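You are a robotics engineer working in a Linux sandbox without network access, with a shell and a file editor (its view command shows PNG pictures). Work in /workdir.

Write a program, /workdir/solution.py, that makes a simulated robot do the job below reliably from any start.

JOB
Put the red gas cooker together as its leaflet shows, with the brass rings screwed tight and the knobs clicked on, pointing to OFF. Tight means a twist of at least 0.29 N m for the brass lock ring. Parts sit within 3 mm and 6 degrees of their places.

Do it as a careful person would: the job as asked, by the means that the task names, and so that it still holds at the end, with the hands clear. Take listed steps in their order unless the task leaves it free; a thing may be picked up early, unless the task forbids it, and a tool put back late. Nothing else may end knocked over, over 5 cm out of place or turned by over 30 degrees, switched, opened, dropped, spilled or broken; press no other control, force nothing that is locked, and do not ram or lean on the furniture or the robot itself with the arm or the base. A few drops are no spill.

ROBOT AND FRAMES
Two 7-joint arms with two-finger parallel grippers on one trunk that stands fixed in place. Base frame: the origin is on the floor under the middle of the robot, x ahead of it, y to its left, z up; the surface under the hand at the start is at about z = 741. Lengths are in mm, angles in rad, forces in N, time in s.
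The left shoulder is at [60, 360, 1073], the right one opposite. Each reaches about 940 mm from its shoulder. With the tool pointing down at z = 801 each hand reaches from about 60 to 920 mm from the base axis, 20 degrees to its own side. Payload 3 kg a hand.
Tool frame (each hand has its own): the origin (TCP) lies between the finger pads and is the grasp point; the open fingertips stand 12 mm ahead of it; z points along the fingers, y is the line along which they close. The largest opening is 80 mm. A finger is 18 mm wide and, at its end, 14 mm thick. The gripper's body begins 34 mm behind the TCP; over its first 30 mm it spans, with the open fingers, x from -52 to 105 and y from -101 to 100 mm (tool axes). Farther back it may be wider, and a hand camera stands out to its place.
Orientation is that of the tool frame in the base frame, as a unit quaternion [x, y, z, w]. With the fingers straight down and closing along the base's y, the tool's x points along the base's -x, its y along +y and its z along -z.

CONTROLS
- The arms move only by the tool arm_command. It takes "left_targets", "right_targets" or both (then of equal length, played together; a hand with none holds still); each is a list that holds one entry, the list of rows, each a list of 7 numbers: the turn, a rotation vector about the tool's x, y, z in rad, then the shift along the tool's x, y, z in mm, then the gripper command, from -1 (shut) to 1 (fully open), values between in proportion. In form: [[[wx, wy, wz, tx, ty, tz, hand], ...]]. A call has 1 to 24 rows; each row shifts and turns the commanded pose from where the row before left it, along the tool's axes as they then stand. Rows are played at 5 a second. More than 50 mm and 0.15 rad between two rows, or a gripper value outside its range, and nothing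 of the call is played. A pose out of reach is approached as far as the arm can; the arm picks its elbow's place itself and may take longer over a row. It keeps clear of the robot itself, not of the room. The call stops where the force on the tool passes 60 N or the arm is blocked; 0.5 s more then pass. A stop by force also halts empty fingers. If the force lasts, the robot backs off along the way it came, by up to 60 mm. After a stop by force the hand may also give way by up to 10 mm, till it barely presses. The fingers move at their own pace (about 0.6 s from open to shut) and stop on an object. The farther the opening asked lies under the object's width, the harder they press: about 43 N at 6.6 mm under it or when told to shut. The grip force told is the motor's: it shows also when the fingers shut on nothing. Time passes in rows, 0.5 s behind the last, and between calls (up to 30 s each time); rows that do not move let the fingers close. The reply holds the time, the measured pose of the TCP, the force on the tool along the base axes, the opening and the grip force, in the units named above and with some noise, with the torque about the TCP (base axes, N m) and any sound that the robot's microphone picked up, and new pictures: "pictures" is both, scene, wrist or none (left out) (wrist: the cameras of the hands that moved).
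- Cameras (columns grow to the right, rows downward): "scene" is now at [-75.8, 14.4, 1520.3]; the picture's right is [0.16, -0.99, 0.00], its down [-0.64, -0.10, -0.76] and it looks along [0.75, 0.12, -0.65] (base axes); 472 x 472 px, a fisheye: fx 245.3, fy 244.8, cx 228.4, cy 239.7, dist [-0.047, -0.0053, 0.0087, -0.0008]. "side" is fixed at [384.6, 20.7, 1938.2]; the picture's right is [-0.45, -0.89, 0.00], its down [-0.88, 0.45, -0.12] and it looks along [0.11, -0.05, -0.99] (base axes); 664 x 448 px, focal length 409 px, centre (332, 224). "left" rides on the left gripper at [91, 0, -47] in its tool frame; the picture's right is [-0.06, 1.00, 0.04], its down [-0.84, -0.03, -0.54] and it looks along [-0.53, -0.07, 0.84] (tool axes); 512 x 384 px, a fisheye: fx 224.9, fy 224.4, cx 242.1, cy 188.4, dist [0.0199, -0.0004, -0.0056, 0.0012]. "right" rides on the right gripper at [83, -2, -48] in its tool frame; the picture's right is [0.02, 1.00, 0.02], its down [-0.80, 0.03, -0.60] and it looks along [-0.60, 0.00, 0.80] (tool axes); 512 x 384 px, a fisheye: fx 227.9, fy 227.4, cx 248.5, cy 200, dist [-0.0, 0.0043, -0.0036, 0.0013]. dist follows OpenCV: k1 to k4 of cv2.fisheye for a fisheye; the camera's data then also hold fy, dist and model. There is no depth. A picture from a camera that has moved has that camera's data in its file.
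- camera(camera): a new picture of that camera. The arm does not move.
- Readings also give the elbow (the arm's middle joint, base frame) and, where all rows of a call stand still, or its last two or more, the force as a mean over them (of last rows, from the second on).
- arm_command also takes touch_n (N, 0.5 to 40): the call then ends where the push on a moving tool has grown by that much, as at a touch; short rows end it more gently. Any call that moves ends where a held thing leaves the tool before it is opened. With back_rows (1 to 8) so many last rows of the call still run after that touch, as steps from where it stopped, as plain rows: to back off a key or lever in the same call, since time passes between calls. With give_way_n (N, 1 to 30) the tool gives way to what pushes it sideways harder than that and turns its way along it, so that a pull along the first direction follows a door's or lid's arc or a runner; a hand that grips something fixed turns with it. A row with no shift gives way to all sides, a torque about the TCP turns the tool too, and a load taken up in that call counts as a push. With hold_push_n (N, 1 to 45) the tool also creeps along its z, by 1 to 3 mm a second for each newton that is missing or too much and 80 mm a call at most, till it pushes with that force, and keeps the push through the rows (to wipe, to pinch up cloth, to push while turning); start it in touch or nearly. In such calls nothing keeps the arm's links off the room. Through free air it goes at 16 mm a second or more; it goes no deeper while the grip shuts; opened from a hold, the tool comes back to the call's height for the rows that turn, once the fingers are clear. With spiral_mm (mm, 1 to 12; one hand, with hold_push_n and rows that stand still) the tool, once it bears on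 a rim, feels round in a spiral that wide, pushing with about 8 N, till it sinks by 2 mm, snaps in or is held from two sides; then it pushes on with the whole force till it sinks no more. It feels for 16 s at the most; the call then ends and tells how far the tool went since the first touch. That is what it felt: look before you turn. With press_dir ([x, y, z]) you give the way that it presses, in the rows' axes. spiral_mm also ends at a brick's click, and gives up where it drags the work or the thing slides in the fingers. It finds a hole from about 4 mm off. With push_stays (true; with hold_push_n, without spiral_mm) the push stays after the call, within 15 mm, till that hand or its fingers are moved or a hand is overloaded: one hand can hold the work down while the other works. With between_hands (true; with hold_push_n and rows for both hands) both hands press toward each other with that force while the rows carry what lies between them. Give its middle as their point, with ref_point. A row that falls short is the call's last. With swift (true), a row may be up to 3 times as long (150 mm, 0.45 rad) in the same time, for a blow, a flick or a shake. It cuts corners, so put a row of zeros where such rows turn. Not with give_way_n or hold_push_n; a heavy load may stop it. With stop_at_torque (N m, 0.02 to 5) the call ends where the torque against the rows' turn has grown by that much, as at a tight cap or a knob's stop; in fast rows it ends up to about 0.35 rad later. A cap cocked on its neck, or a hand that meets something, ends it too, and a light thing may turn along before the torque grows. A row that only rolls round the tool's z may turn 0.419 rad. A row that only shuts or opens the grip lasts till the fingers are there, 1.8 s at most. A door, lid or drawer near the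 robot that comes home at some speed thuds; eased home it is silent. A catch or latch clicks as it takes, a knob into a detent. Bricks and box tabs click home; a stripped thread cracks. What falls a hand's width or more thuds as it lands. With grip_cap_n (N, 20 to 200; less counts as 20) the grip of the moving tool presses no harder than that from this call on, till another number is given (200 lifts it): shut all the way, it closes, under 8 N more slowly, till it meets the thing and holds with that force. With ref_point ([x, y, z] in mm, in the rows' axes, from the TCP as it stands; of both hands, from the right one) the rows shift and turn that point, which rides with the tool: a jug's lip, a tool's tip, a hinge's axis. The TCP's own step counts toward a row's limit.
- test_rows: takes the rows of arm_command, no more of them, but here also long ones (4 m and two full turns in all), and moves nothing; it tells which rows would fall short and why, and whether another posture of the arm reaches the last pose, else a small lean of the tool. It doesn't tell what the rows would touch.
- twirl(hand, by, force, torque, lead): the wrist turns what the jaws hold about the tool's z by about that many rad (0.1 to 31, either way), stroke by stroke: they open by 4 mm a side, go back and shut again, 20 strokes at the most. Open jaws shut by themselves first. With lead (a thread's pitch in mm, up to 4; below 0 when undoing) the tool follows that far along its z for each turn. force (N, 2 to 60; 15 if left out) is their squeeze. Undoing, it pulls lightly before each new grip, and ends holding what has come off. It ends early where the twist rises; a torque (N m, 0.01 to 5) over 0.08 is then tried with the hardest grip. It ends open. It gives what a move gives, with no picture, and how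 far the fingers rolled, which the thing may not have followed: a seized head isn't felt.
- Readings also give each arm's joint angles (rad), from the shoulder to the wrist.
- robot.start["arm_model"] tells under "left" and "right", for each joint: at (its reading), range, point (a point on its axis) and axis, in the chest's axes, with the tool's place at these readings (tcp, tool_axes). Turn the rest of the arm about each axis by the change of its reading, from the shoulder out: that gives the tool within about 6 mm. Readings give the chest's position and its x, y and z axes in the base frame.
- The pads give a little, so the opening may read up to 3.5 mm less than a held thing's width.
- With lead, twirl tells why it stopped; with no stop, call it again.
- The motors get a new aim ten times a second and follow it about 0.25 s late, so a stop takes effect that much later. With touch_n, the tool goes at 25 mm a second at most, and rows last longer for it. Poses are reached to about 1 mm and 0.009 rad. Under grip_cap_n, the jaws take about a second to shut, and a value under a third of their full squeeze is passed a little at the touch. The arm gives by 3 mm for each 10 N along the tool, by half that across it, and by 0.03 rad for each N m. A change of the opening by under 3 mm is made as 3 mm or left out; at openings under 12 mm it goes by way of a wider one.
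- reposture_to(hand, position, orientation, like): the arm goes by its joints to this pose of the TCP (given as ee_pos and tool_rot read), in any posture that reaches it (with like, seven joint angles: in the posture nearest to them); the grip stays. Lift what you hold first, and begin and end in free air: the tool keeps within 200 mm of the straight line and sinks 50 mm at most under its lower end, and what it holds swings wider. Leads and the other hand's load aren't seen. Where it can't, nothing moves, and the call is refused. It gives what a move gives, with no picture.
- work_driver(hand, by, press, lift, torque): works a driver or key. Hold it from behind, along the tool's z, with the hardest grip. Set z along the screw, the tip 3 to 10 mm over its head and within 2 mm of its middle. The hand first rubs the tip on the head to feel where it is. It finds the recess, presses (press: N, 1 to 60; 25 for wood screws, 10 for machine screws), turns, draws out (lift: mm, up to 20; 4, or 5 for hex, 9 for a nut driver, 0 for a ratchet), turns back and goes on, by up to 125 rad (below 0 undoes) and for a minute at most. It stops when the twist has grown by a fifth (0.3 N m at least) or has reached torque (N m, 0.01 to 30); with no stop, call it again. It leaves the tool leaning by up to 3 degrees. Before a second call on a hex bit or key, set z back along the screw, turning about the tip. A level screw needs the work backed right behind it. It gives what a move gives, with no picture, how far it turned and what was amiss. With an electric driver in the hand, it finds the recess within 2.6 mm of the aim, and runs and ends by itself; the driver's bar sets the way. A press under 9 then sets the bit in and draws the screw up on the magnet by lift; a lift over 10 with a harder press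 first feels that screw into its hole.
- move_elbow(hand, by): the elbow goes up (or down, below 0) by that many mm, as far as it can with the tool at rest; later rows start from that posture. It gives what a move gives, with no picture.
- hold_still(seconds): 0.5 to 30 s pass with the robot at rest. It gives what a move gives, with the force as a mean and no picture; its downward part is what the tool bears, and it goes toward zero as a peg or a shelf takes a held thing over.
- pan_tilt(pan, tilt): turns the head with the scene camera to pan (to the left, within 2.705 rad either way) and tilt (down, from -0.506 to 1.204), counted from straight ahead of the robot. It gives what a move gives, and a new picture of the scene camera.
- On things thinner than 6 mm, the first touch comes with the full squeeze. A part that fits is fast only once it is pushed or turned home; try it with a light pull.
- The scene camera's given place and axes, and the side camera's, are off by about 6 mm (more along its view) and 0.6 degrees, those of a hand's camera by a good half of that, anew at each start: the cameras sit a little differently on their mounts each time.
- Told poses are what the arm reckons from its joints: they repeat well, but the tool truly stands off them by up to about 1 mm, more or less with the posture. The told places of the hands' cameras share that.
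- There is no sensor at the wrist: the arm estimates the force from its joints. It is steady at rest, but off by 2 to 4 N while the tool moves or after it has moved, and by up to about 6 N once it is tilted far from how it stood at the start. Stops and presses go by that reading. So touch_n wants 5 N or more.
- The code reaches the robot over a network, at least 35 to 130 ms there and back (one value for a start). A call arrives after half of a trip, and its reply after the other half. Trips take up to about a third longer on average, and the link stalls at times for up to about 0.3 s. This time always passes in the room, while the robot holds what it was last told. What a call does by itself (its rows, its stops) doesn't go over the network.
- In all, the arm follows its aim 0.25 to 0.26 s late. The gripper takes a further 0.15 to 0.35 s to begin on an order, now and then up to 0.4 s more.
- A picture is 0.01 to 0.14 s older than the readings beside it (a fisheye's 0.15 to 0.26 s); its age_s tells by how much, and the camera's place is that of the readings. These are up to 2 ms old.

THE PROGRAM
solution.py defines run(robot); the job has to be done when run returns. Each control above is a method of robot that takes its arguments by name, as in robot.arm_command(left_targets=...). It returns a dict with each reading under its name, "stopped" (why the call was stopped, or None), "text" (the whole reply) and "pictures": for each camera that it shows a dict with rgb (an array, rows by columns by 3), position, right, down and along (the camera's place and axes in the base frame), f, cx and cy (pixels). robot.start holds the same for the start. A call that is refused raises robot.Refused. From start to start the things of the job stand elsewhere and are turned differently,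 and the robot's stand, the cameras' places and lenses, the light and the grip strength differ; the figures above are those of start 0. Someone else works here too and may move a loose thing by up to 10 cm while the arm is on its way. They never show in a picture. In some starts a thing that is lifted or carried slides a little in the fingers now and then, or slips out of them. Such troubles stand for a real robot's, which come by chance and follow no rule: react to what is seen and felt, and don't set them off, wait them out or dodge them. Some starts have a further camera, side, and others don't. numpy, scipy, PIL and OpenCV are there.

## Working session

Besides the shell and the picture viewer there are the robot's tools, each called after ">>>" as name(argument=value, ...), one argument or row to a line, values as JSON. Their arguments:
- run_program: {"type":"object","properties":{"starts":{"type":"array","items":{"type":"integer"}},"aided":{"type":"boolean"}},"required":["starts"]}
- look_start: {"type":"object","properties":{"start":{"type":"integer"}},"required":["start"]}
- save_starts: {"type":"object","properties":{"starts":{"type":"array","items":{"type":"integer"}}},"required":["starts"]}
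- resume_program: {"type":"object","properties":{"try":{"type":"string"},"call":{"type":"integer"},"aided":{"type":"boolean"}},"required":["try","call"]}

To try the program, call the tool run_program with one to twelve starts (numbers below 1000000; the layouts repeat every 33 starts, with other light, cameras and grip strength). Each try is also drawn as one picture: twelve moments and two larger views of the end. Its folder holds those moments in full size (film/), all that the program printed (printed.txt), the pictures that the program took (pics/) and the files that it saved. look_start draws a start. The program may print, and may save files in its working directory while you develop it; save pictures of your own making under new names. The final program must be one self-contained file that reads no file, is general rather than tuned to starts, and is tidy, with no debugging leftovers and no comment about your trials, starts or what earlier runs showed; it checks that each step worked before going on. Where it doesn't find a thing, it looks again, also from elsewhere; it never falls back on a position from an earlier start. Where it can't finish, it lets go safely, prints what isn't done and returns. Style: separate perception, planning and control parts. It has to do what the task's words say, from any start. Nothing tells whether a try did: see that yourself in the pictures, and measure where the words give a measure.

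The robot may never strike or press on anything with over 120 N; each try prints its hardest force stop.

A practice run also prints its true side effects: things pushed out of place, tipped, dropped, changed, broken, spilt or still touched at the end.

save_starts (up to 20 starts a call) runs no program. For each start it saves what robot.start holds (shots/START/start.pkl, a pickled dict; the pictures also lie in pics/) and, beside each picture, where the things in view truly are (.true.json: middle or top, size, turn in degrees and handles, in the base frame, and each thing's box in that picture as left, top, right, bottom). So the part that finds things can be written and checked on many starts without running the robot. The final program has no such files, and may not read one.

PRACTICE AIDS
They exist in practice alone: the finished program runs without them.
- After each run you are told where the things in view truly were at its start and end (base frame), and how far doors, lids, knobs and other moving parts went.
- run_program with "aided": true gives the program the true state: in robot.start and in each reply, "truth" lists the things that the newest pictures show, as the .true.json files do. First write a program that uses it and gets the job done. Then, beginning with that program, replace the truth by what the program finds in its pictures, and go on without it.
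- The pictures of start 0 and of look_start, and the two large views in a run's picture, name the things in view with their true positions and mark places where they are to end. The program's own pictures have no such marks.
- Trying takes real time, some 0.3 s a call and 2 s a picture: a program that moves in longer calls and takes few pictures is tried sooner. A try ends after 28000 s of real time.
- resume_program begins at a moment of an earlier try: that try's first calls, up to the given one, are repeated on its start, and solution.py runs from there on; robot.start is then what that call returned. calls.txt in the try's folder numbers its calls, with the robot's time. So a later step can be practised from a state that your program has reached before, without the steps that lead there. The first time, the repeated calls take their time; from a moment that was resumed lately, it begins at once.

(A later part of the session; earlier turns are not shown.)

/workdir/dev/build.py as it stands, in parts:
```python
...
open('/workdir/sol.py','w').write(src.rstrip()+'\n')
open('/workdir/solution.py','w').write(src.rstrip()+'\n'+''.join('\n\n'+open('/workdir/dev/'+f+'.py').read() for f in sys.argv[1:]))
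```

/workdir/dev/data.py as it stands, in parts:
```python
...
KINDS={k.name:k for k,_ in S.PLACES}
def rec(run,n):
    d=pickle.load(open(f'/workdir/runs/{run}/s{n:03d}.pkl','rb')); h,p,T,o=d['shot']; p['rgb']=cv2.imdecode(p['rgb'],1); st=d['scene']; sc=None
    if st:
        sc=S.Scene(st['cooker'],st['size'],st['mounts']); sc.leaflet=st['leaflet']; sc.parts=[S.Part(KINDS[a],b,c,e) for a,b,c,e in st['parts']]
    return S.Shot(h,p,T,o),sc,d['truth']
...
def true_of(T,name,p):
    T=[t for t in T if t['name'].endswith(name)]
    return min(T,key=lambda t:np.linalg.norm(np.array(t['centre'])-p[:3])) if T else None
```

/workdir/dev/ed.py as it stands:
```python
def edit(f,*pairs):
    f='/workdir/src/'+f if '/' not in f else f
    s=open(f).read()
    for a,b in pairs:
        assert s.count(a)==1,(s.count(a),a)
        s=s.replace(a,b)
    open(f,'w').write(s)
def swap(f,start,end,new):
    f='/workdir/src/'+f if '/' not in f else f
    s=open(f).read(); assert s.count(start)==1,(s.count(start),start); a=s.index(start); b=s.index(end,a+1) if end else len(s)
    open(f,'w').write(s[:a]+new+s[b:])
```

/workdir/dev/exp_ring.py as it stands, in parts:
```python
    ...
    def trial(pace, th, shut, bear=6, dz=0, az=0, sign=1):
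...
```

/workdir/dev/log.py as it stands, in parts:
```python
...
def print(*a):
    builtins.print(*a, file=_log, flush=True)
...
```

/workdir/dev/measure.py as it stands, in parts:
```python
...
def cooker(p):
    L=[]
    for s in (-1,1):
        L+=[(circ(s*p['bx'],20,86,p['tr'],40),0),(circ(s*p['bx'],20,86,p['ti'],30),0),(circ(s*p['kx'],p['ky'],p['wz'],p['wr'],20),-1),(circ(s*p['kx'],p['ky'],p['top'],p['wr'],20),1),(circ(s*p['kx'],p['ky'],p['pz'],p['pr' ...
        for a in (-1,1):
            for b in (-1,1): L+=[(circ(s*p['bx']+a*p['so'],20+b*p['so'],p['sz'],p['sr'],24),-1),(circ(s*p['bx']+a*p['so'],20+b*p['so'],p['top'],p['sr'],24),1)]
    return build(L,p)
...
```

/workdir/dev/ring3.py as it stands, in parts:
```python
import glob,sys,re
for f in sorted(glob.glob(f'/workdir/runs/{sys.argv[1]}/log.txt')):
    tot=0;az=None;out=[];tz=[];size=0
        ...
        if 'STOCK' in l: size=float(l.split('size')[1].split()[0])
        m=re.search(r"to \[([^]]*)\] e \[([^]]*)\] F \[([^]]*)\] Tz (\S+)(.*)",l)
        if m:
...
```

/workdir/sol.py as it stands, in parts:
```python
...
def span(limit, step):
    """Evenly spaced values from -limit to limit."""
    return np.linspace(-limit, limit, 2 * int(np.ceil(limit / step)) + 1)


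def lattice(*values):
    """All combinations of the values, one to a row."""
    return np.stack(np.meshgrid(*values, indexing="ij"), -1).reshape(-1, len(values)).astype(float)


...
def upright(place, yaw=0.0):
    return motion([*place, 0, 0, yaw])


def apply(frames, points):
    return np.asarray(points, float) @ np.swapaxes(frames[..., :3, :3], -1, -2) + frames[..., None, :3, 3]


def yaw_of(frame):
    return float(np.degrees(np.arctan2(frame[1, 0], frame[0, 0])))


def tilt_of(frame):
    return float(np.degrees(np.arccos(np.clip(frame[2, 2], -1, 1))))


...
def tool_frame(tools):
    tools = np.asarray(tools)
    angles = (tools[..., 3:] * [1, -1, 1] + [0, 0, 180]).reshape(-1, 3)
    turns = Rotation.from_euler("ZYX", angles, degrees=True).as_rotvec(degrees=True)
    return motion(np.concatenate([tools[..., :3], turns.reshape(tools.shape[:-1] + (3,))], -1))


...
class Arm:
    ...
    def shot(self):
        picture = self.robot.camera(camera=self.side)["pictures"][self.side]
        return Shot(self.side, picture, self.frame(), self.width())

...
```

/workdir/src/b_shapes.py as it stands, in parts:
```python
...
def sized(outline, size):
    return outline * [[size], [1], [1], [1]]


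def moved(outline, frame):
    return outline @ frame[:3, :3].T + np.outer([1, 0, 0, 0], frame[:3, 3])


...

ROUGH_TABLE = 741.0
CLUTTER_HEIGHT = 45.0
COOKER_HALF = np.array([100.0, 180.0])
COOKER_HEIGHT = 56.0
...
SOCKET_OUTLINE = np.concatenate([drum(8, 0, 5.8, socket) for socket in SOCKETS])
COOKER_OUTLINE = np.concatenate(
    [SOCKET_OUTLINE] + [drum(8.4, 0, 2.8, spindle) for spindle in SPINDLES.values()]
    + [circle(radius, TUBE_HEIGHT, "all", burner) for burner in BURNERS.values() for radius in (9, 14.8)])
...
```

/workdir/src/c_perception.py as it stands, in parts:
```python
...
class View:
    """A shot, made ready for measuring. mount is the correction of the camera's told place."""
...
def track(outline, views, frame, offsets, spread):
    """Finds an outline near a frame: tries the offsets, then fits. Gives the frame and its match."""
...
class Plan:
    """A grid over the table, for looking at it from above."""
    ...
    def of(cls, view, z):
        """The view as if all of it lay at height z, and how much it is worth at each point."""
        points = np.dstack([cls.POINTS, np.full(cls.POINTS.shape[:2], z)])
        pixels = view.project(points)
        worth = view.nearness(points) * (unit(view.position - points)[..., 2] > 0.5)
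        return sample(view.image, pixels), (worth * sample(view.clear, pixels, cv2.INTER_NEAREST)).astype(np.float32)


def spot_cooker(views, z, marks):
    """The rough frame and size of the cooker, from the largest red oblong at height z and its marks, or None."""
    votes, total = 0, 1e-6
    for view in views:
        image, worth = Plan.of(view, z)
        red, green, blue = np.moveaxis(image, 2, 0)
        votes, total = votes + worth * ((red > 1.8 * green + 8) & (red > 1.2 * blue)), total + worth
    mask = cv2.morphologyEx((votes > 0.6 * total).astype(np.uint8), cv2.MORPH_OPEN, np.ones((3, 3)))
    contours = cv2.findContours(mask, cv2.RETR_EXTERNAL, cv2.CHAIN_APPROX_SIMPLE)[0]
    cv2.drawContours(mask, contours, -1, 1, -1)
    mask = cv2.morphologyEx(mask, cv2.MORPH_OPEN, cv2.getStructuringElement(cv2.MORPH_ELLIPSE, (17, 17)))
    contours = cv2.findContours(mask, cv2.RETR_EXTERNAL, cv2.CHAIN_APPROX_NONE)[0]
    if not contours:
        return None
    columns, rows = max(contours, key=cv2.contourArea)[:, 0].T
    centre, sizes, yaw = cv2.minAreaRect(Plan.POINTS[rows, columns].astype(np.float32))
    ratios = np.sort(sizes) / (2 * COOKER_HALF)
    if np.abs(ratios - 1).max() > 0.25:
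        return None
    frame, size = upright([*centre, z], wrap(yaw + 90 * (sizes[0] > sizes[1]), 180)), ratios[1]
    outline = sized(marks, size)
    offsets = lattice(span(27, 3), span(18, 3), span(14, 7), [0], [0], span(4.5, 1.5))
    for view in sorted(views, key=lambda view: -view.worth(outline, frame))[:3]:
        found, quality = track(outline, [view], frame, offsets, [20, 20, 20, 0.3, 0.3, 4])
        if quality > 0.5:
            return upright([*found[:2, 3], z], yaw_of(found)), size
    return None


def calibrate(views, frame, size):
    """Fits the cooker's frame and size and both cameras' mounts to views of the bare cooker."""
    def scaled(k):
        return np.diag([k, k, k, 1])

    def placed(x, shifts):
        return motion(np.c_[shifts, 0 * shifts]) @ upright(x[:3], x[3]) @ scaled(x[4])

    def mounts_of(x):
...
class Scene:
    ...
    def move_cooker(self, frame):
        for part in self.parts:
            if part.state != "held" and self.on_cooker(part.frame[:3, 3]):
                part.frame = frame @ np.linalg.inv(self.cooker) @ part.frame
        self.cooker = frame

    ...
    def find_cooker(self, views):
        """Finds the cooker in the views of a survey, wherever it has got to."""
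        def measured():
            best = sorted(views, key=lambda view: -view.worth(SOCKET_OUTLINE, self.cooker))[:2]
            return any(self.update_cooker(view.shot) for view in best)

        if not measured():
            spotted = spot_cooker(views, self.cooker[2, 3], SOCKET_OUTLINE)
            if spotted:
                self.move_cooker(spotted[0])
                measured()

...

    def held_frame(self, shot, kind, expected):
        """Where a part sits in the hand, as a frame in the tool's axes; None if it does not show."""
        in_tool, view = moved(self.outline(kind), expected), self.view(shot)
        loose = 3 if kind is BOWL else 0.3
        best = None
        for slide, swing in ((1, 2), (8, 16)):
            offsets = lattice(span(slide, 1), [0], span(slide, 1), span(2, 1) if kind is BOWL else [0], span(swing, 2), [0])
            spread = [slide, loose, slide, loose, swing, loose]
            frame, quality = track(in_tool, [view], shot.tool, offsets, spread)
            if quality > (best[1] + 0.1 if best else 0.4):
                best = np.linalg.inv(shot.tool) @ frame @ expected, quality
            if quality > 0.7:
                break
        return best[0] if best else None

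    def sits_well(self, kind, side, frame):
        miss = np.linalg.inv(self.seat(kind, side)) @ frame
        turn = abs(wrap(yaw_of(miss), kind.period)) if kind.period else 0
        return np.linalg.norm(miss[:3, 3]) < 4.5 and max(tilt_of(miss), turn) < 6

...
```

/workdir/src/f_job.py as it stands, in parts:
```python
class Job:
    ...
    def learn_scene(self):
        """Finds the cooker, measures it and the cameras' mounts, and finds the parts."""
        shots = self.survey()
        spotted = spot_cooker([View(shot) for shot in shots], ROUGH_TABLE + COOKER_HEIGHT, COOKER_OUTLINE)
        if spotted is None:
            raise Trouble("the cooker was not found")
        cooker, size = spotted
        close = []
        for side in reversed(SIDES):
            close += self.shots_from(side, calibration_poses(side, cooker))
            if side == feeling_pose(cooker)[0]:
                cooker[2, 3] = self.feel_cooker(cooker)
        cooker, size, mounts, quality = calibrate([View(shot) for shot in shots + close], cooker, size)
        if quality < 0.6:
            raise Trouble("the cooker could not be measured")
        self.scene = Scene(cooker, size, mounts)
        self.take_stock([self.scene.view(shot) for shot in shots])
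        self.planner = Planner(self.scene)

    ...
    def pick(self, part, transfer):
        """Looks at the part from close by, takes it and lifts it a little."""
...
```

```bash
cd /workdir && cat > /tmp/e3.py <<'E'
import sys; sys.path.insert(0,'/workdir/dev')
from ed import *
swap('c_perception.py','def spot_cooker(','def calibrate(','''def spot_cooker(views, z, sizes, marks):
    """The rough frame and size of the cooker, from the red oblong at height z and the marks on it, or None."""
    votes, total = 0, 1e-6
    for view in views:
        image, worth = Plan.of(view, z)
        red, green, blue = np.moveaxis(image, 2, 0)
        votes, total = votes + worth * ((red > 1.8 * green + 8) & (red > 1.2 * blue)), total + worth
    around = Plan.POINTS[:201, :201] - Plan.POINTS[100, 100]
    trials = []
    for size, yaw in lattice(sizes, span(87, 3)):
        outside = (np.abs(around @ upright([0, 0, 0], yaw)[:2, :2]) - size * COOKER_HALF).max(-1)
        oblong = np.clip(0.5 - outside / Plan.STEP, 0, 1)
        fit = cv2.filter2D(votes / total, -1, oblong) - 0.6 * oblong.sum()
        trials.append((fit.max(), upright([*Plan.POINTS.reshape(-1, 2)[fit.argmax()], z], yaw), size))
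    _, frame, size = max(trials, key=lambda trial: trial[0])
    outline = sized(marks, size)
    offsets = lattice(span(27, 3), span(18, 3), span(14, 7), [0], [0], span(4.5, 1.5))
    for view in sorted(views, key=lambda view: -view.worth(outline, frame))[:3]:
        found, quality = track(outline, [view], frame, offsets, [20, 20, 20, 0.3, 0.3, 4])
        if quality > 0.45:
            return upright([*found[:2, 3], z], yaw_of(found)), size
    return None


''')
edit('c_perception.py',("spot_cooker(views, self.cooker[2, 3], SOCKET_OUTLINE)","spot_cooker(views, self.cooker[2, 3], [self.size], SOCKET_OUTLINE)"))
edit('f_job.py',("ROUGH_TABLE + COOKER_HEIGHT, COOKER_OUTLINE)","ROUGH_TABLE + COOKER_HEIGHT, SIZES, COOKER_OUTLINE)"))
edit('b_shapes.py',("ROUGH_TABLE = 741.0\n","ROUGH_TABLE = 741.0\nSIZES = 1 + span(0.1, 0.02)\n"))
swap('c_perception.py','    def held_frame(self','    def sits_well','''    def held_frame(self, shot, kind, expected):
        """Where a part sits in the hand, as a frame in the tool's axes; None if it does not show."""
        in_tool, view = moved(self.outline(kind), expected), self.view(shot)
        best = None
        for slide, swing in ((1, 2), (10, 2 if kind.barrel else 12)):
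            tip = 0 if kind.barrel else swing
            offsets = lattice([0], [0], -np.arange(-1, slide + 1), span(tip, 2), span(swing, 2), [0])
            offsets[:, :3] = offsets[:, :3] @ expected[:3, :3].T
            spread = [1 + slide / 4, 0.3 + tip, slide, 0.3 + tip, swing, 0.3 + min(tip, 3)]
            frame, quality = track(in_tool, [view], shot.tool, offsets, spread)
            if quality > (best[1] + 0.1 if best else 0.4):
                best = np.linalg.inv(shot.tool) @ frame @ expected, quality
            if quality > 0.7:
                break
        return best[0] if best else None

''')
E
python /tmp/e3.py; python dev/build.py log; cd dev; cat > t_spot.py <<'E'
from data import *
out=[]
for f in sorted(glob.glob('/workdir/runs/02[345]_*/log.txt'))[int(sys.argv[1])::2]:
    run=f.split('/')[-2]; sc=rec(run,15)[1]; t0=time.time()
    r=S.spot_cooker([S.View(rec(run,n)[0]) for n in range(1,9)],797,S.SIZES,S.COOKER_OUTLINE)
    out.append(run[-2:]+(' NONE' if r is None else ' %.0f,%.1f,%.3f'%(np.linalg.norm((r[0]-sc.cooker)[:2,3]),S.yaw_of(r[0])-S.yaw_of(sc.cooker),r[1]-sc.size)))
print(out,time.time()-t0)
for run,n in (('025_start61',32),('025_start54',99)):
    sc=rec(run,n)[1]; sc.move_cooker(sc.cooker@S.upright([40,30,0],10)); sc.find_cooker([sc.view(rec(run,n+i)[0]) for i in range(8)]); print(sc.cooker[:3,3],S.yaw_of(sc.cooker))
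E
cat > t_held.py <<'E'
from data import *
import re
E={}
for f in sorted(glob.glob(f'/workdir/runs/{sys.argv[1]}/log.txt')):
    run=f.split('/')[-2]
    for l in open(f):
        if l.startswith('   shot'): n=int(l.split()[1])
        if l.startswith('PICK'): kind=KINDS[' '.join(l[5:l.index('[')].split()[:-1])]; pick=np.array(re.findall(r'\[([^]]*)\]',l)[0].split(),float); n0=n+1
        if l.startswith('  HELD'):
            p=min((p for p in rec(run,n0)[1].parts if p.kind is kind),key=lambda p:np.linalg.norm(p.frame[:3,3]-pick[:3]))
            exp=np.linalg.inv(S.tool_frame(pick))@p.frame; sh,sc,T=rec(run,n); H=sc.held_frame(sh,kind,exp)
            t=true_of(T,kind.name,sh.tool[:3,3])
            if H is None or t is None: print(run,n,kind.family,'NONE' if H is None else 'no truth'); continue
            F=sh.tool@H; e=S.apply(F,[[0,0,sc.size*kind.height/2]])[0]-t['centre']; E.setdefault(kind.family,[]).append(e)
            if abs(e).max()>2.2: print(run,n,kind.family,e.round(1),round(S.tilt_of(F)),t['tilt'])
for k,e in E.items(): print(k,len(e),np.median(e,0).round(1),np.percentile(np.abs(e),90,axis=0).round(1))
E
(python t_spot.py 0; python t_spot.py 1) > /tmp/a.txt & python t_held.py '02[35]_*'; wait; cat /tmp/a.txt
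```

```text
023_start36 40 spreader [ 0.2 -1.4 -2.4] 0 0
023_start37 24 ring NONE
023_start51 34 spreader NONE
023_start51 40 spreader [-0.9 -0.5 -2.3] 1 0
025_start54 52 stand NONE
025_start54 63 stand NONE
025_start54 98 stand NONE
025_start58 34 spreader [-0.8 -0.9 -2.2] 0 0
025_start60 43 knob [ 2.2  0.  -0.7] 1 1
025_start62 19 bowl [0.4 3.5 0.6] 0 1
025_start62 20 bowl [-0.1  3.4  0.9] 1 0
bowl 57 [-0.   0.4  0.2] [1.1 1.5 0.9]
ring 46 [ 0.   0.1 -0. ] [0.8 0.8 0.8]
spreader 57 [-0.3 -0.1 -1.2] [0.8 1.  2. ]
cover 47 [-0.2 -0.1  0.3] [0.8 0.9 0.8]
knob 47 [-0.2  0.3 -0.4] [1.6 1.  0.9]
stand 70 [0.1 0.2 0.4] [0.7 0.9 0.9]
['35 11,0.2,-0.021', '37 7,-0.2,0.010', '51 4,-0.2,0.004', '46 4,-0.1,-0.020', '48 4,0.1,0.006', '50 2,0.2,-0.005', '53 2,0.0,-0.010', '55 4,0.1,-0.034', '54 6,-0.1,-0.010', '57 1,0.0,0.006', '59 4,-0.2,-0.009', '61 3,-0.0,-0.006', '63 2,0.7,-0.034', '65 8,-0.1,-0.033'] 11.37643837928772
[755.18152305 -38.4968851  803.48522069] -28.032053259795877
[825.14543033 -79.70705396 802.83982241] 0.11002672148553015
['36 5,0.1,-0.038', '40 7,-0.2,-0.008', '45 3,0.1,-0.018', '47 2,-0.1,-0.019', '49 6,-0.3,0.008', '52 7,0.2,-0.034', '54 5,-0.1,-0.008', '45 3,-0.0,-0.017', '56 7,-0.4,-0.017', '58 2,-0.1,-0.001', '60 2,-0.4,-0.038', '62 5,-0.6,-0.018', '64 2,-0.0,-0.010'] 11.623818397521973
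[755.18152305 -38.4968851  803.48522069] -28.032053259795877
[825.14543033 -79.70705396 802.83982241] 0.11002672148553015
```

```bash
cd /workdir && wc -l src/*.py && cat src/a_geometry.py src/b_shapes.py
```

```text
  101 src/a_geometry.py
  183 src/b_shapes.py
  497 src/c_perception.py
  373 src/d_planning.py
  130 src/e_control.py
  358 src/f_job.py
 1642 total
"""Puts the two-ring gas cooker together.

The file has five parts: geometry, the shapes of the kit and of the hand, perception, planning and control.
Lengths are in mm and angles in degrees. A frame is a 4 x 4 matrix. A pose of a tool is six numbers: the
place of its TCP, the azimuth of the side on which its camera stands, its lean and its roll.
"""
import copy
import itertools
from collections import Counter
from contextlib import contextmanager, suppress
from dataclasses import dataclass, field

import cv2
import numpy as np
from scipy.ndimage import maximum_filter1d
from scipy.spatial.transform import Rotation

# ======================================================================================================
# Geometry
# ======================================================================================================

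UP = np.array([0.0, 0.0, 1.0])
SIDES = {"left": 1, "right": -1}


def unit(v):
    return v / np.maximum(np.linalg.norm(v, axis=-1, keepdims=True), 1e-9)


def wrap(angle, period=360):
    return (angle + period / 2) % period - period / 2


def span(limit, step):
    """Evenly spaced values from -limit to limit."""
    return np.linspace(-limit, limit, 2 * int(np.ceil(limit / step)) + 1)


def lattice(*values):
    """All combinations of the values, one to a row."""
    return np.stack(np.meshgrid(*values, indexing="ij"), -1).reshape(-1, len(values)).astype(float)


def motion(x):
    """The frames for shifts x[..., :3] and rotation vectors x[..., 3:6]."""
    x = np.asarray(x, float)
    frames = np.zeros(x.shape[:-1] + (4, 4))
    turns = Rotation.from_rotvec(x[..., 3:6].reshape(-1, 3), degrees=True)
    frames[..., :3, :3] = turns.as_matrix().reshape(x.shape[:-1] + (3, 3))
    frames[..., :3, 3] = x[..., :3]
    frames[..., 3, 3] = 1
    return frames


def upright(place, yaw=0.0):
    return motion([*place, 0, 0, yaw])


def apply(frames, points):
    return np.asarray(points, float) @ np.swapaxes(frames[..., :3, :3], -1, -2) + frames[..., None, :3, 3]


def yaw_of(frame):
    return float(np.degrees(np.arctan2(frame[1, 0], frame[0, 0])))


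def tilt_of(frame):
    return float(np.degrees(np.arccos(np.clip(frame[2, 2], -1, 1))))


def pose(place, azimuth, lean=0.0, roll=0.0):
    return np.array([*place, azimuth, lean, roll], float)


def shifted(tool, shift):
    return tool + np.r_[shift, 0, 0, 0]


def tool_frame(tools):
    tools = np.asarray(tools)
    angles = (tools[..., 3:] * [1, -1, 1] + [0, 0, 180]).reshape(-1, 3)
    turns = Rotation.from_euler("ZYX", angles, degrees=True).as_rotvec(degrees=True)
    return motion(np.concatenate([tools[..., :3], turns.reshape(tools.shape[:-1] + (3,))], -1))


def tool_pose(frame, near_azimuth):
    """The pose of a tool frame, with the azimuth wound to lie nearest to the given one."""
    yaw, pitch, roll = Rotation.from_matrix(frame[:3, :3] * [1, -1, -1]).as_euler("ZYX", degrees=True)
    return pose(frame[:3, 3], near_azimuth + wrap(yaw - near_azimuth), -pitch, roll)


def between(way, step, turn):
    """The poses of a way, filled in so that neighbours are at most step mm and turn degrees apart."""
    poses = [way[0]]
    for goal in way[1:]:
        change = np.abs(goal - poses[-1])
        count = max(1, np.linalg.norm(change[:3]) / step, np.hypot(change[3] + change[5], change[4]) / turn)
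        poses += list(np.linspace(poses[-1], goal, int(np.ceil(count - 1e-6)) + 1)[1:])
    return np.array(poses)


# ======================================================================================================
# Shapes of the kit (at its nominal size; the true size is measured) and of the hand
# ======================================================================================================
# An outline is an array of edge points, each with its place, the edge's direction and two directions that
# both have to face the camera for the edge to show. A part's frame stands at the middle of its foot. The
# cooker's frame stands at the middle of its top, with x toward the OFF marks and y toward the large burner.


def circle(radius, z, shows="all", centre=(0, 0)):
    angles = np.linspace(0, 2 * np.pi, int(np.clip(2.4 * radius, 16, 84)), endpoint=False) + 0.04
    out = np.c_[np.cos(angles), np.sin(angles), 0 * angles]
    facing = {"all": 0 * out + UP, "near": out, "far": -out}[shows]
    return np.stack([radius * out + [*centre, z], np.cross(UP, out), facing, facing], 1)


def line(start, end, facing=UP, count=6):
    points = np.linspace(start, end, count + 2)[1:-1]
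    return np.stack(np.broadcast_arrays(points, unit(np.subtract(end, start)), facing, facing), 1)


def drum(radius, low, high, centre=(0, 0)):
    return np.r_[circle(radius, low, "near", centre), circle(radius, high, "far", centre)]


def sized(outline, size):
    return outline * [[size], [1], [1], [1]]


def moved(outline, frame):
    return outline @ frame[:3, :3].T + np.outer([1, 0, 0, 0], frame[:3, 3])


def seen_from(direction, outline):
    return np.concatenate([outline[:, :3], 0 * outline[:, 3:] + direction], 1)


def skyline(start, end, face, other_face, count):
    """The edge between two faces, which shows where just one of them does."""
    return np.concatenate([seen_from(-sign * np.array(other_face), line(start, end, sign * np.array(face), count))
                           for sign in (-1, 1)])


KNOB_SKIRT = drum(16, 0, 14.6)


def knob_outline():
    parts = [KNOB_SKIRT[(KNOB_SKIRT[:, 0, 2] == 0) | (np.abs(KNOB_SKIRT[:, 0, 1]) > 6)]]
    parts += [line([2.5, y, 27], [14.5, y, 27], count=8) for y in (-1.9, 1.9)]
    parts += [line([x, -1.9, 27], [x, 1.9, 27], count=3) for x in (2.5, 14.5)]
    parts += [line([-15, -5, 26.6], [-15, 5, 26.6], [1, 0, 0], 4)]
    return np.concatenate(parts)


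def stand_outline():
    prong = [line([29, -2.5, z], [29, 2.5, z], [facing, 0, 0], 2) for z, facing in ((62.5, 1), (54.5, -1))]
    for side in (-1, 1):
        prong += [line([29, 3 * side, 62.5], [74, 3 * side, 62.5], [0, -side, 0], 12),
                  line([29, 3 * side, 54.5], [68, 3 * side, 54.5], [0, side, 0], 12)]
    prongs = [np.concatenate(prong) @ upright([0, 0, 0], 90 * i)[:3, :3] for i in range(4)]
    return np.concatenate(prongs + [circle(68.2, 22), circle(73.2, 22)])


@dataclass(frozen=True)
class Kind:
    name: str
    family: str
    radius: float
    height: float
    colour: str
    seat: float                                   # height of its foot over the cooker's top, once fitted
    rims: tuple                                   # a height, and the radii of the circles that show best there
    outline: np.ndarray = field(compare=False)
    period: float = 0                             # the turn after which it looks the same; 0 if it is round
    barrel: float = 0                             # the height of its round side, if the fingers can span that
    hollow: float = 0                             # the radius of the recess in its underside


def spreader(size, radius):
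    outline = np.r_[circle(radius, 18), circle(radius, 0, "near"), circle(12.4, 18, "near"), circle(12, 22, "far")]
    return Kind(size + " flame spreader", "spreader", radius, 23, "steel", 20.6, (18, radius, 12.4), outline,
                barrel=18, hollow=16.5)


def cover(size, radius):
    return Kind(size + " burner cover", "cover", radius, 12, "black", 37.8, (5, radius), drum(radius, 0, 9),
                barrel=9, hollow=14)


BOWL = Kind("drip bowl", "bowl", 59, 14, "any", 0, (13.5, 58.8, 55.2),
            np.r_[circle(58.8, 13.3), circle(55.2, 13.8), circle(46.4, 2.4, "far"), circle(16.5, 2.4)])
RING = Kind("lock ring", "ring", 22.3, 14, "brass", 2.6, (14, 22.2, 16.4),
            np.r_[drum(22.2, 0, 14), circle(16.4, 14)], barrel=14, hollow=16.4)
KNOB = Kind("knob", "knob", 16, 27, "black", 3, (9, 16.5), knob_outline(), 360, barrel=14.6, hollow=5)
STAND = Kind("pot stand", "stand", 74.5, 63, "any", 0, (22, 68.2, 73.2), stand_outline(), 90)
SPREADERS = {"left": spreader("large", 28.7), "right": spreader("small", 21.4)}
COVERS = {"left": cover("large", 28.9), "right": cover("small", 21.5)}

# The leaflet's steps, in order. Each fills two places; a place is a kind of part and the side that it goes to.
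STEPS = [[(kinds[side] if isinstance(kinds, dict) else kinds, side) for side in SIDES]
         for kinds in (BOWL, RING, SPREADERS, COVERS, KNOB, STAND)]
PLACES = [place for step in STEPS for place in step]


def flipped(kind, size=1.0):
    """The move that turns a part over while its round side stays in place."""
    return motion([0, 0, size * kind.barrel, 180, 0, 0])


def all_round(kind):
    """The outline of a part that may lie any way up."""
    if not kind.barrel:
        return kind.outline
    ends = np.r_[circle(kind.radius, kind.barrel), circle(kind.radius, 0, "near")]
    top = [ends] + [circle(radius, kind.barrel) for radius in kind.rims[2:]]
    parts = [seen_from(UP, np.concatenate(top)),
             moved(seen_from(UP, np.r_[ends, circle(kind.hollow, kind.barrel)]), flipped(kind))]
    side = skyline([kind.radius, 0, 0], [kind.radius, 0, kind.barrel], [1, 0.213, 0], [1, -0.213, 0], int(kind.barrel / 2))
    parts += [moved(side, upright([0, 0, 0], yaw)) for yaw in range(0, 360, 24)]
    for sign in (-1, 1) if kind is KNOB else ():
        parts += [skyline([-15, 5.8 * sign, 27], [15, 5.8 * sign, 27], UP, [0, sign, 0], 15),
                  skyline([15 * sign, -5.8, 27], [15 * sign, 5.8, 27], UP, [sign, 0, 0], 5)]
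        parts += [skyline([15 * sign, y, 17], [15 * sign, y, 27], [0, y, 0], [sign, 0, 0], 5) for y in (-5.8, 5.8)]
    return np.concatenate(parts)


ROUGH_TABLE = 741.0
SIZES = 1 + span(0.1, 0.02)
CLUTTER_HEIGHT = 45.0
COOKER_HALF = np.array([100.0, 180.0])
COOKER_HEIGHT = 56.0
TUBE_HEIGHT = 29.8
SPINDLE_HEIGHT = 13.0
BURNERS = {side: (20, 90 * sign) for side, sign in SIDES.items()}
SPINDLES = {side: (-74, 40 * sign) for side, sign in SIDES.items()}
SOCKETS = [np.add(burner, corner) for burner in BURNERS.values() for corner in 50.2 * lattice([-1, 1], [-1, 1])]
SOCKET_OUTLINE = np.concatenate([drum(8, 0, 5.8, socket) for socket in SOCKETS])
COOKER_OUTLINE = np.concatenate(
    [SOCKET_OUTLINE] + [drum(8.4, 0, 2.8, spindle) for spindle in SPINDLES.values()]
    + [circle(radius, TUBE_HEIGHT, "all", burner) for burner in BURNERS.values() for radius in (9, 14.8)])

# The leaflet leans back behind the cooker; its frame stands at the middle of its lower edge.
LEAFLET_CORNER = np.array([140.0, 210.0, 263.0])
LEAFLET_OUTLINE = np.concatenate(
    [line(LEAFLET_CORNER * a, LEAFLET_CORNER * b, [-2, 0, 1], count) for a, b, count in
     (([0, 1, 0], [1, 1, 1], 14), ([0, -1, 0], [1, -1, 1], 14), ([0, -1, 0], [0, 1, 0], 8))])

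FINGERTIP = 12.3


def block(low, high, step):
    """Points that fill a box."""
    return lattice(*[np.linspace(a, b, int(abs(b - a) / step) + 2) for a, b in zip(low, high)])


def solids(kind):
    """A part as convex pieces, each given by its corners."""
    def disc(radius, z):
        return circle(radius, z)[:, 0]

    if kind is STAND:
        pieces = [(block((29, -3, 54.5), (74, 3, 62.5), 99), 90), (block((68, -3, 0), (74, 3, 62.5), 99), 90),
                  (block((67.5, -10, 19), (73.5, 10, 25), 99), 15)]
        return [apply(upright([0, 0, 0], yaw), piece) for piece, step in pieces for yaw in range(0, 360, step)]
    if kind is KNOB:
        return [np.r_[disc(16, 0), disc(16, 14.6)], block((-15, -5.8, 14.6), (15, 5.8, 27), 99)]
    if kind is BOWL:
        return [np.r_[disc(47, 0), disc(kind.radius, kind.height)]]
    return [np.r_[disc(kind.radius, 0), disc(kind.radius, kind.barrel), disc(12, kind.height)]]


def corners(kind, size):
    return size * np.concatenate(solids(kind))


def hand_blocks(opening):
    """The hand as boxes of points in the tool frame: the fingers, the body, its plug and the camera."""
    half = opening / 2
    fingers = [block((-9, s * half, -6), (9, s * (half + 14), FINGERTIP), 7) for s in (-1, 1)]
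    fingers += [block((-11, s * (half + 7), -37), (11, s * (half + 27), -12), 9) for s in (-1, 1)]
    return fingers + [block((-27, -101, -60), (27, 101, -36), 12), block((-52, -16, -84), (-30, 16, -44), 12),
                      block((62, -24, -66), (105, 24, -33), 12)]
```

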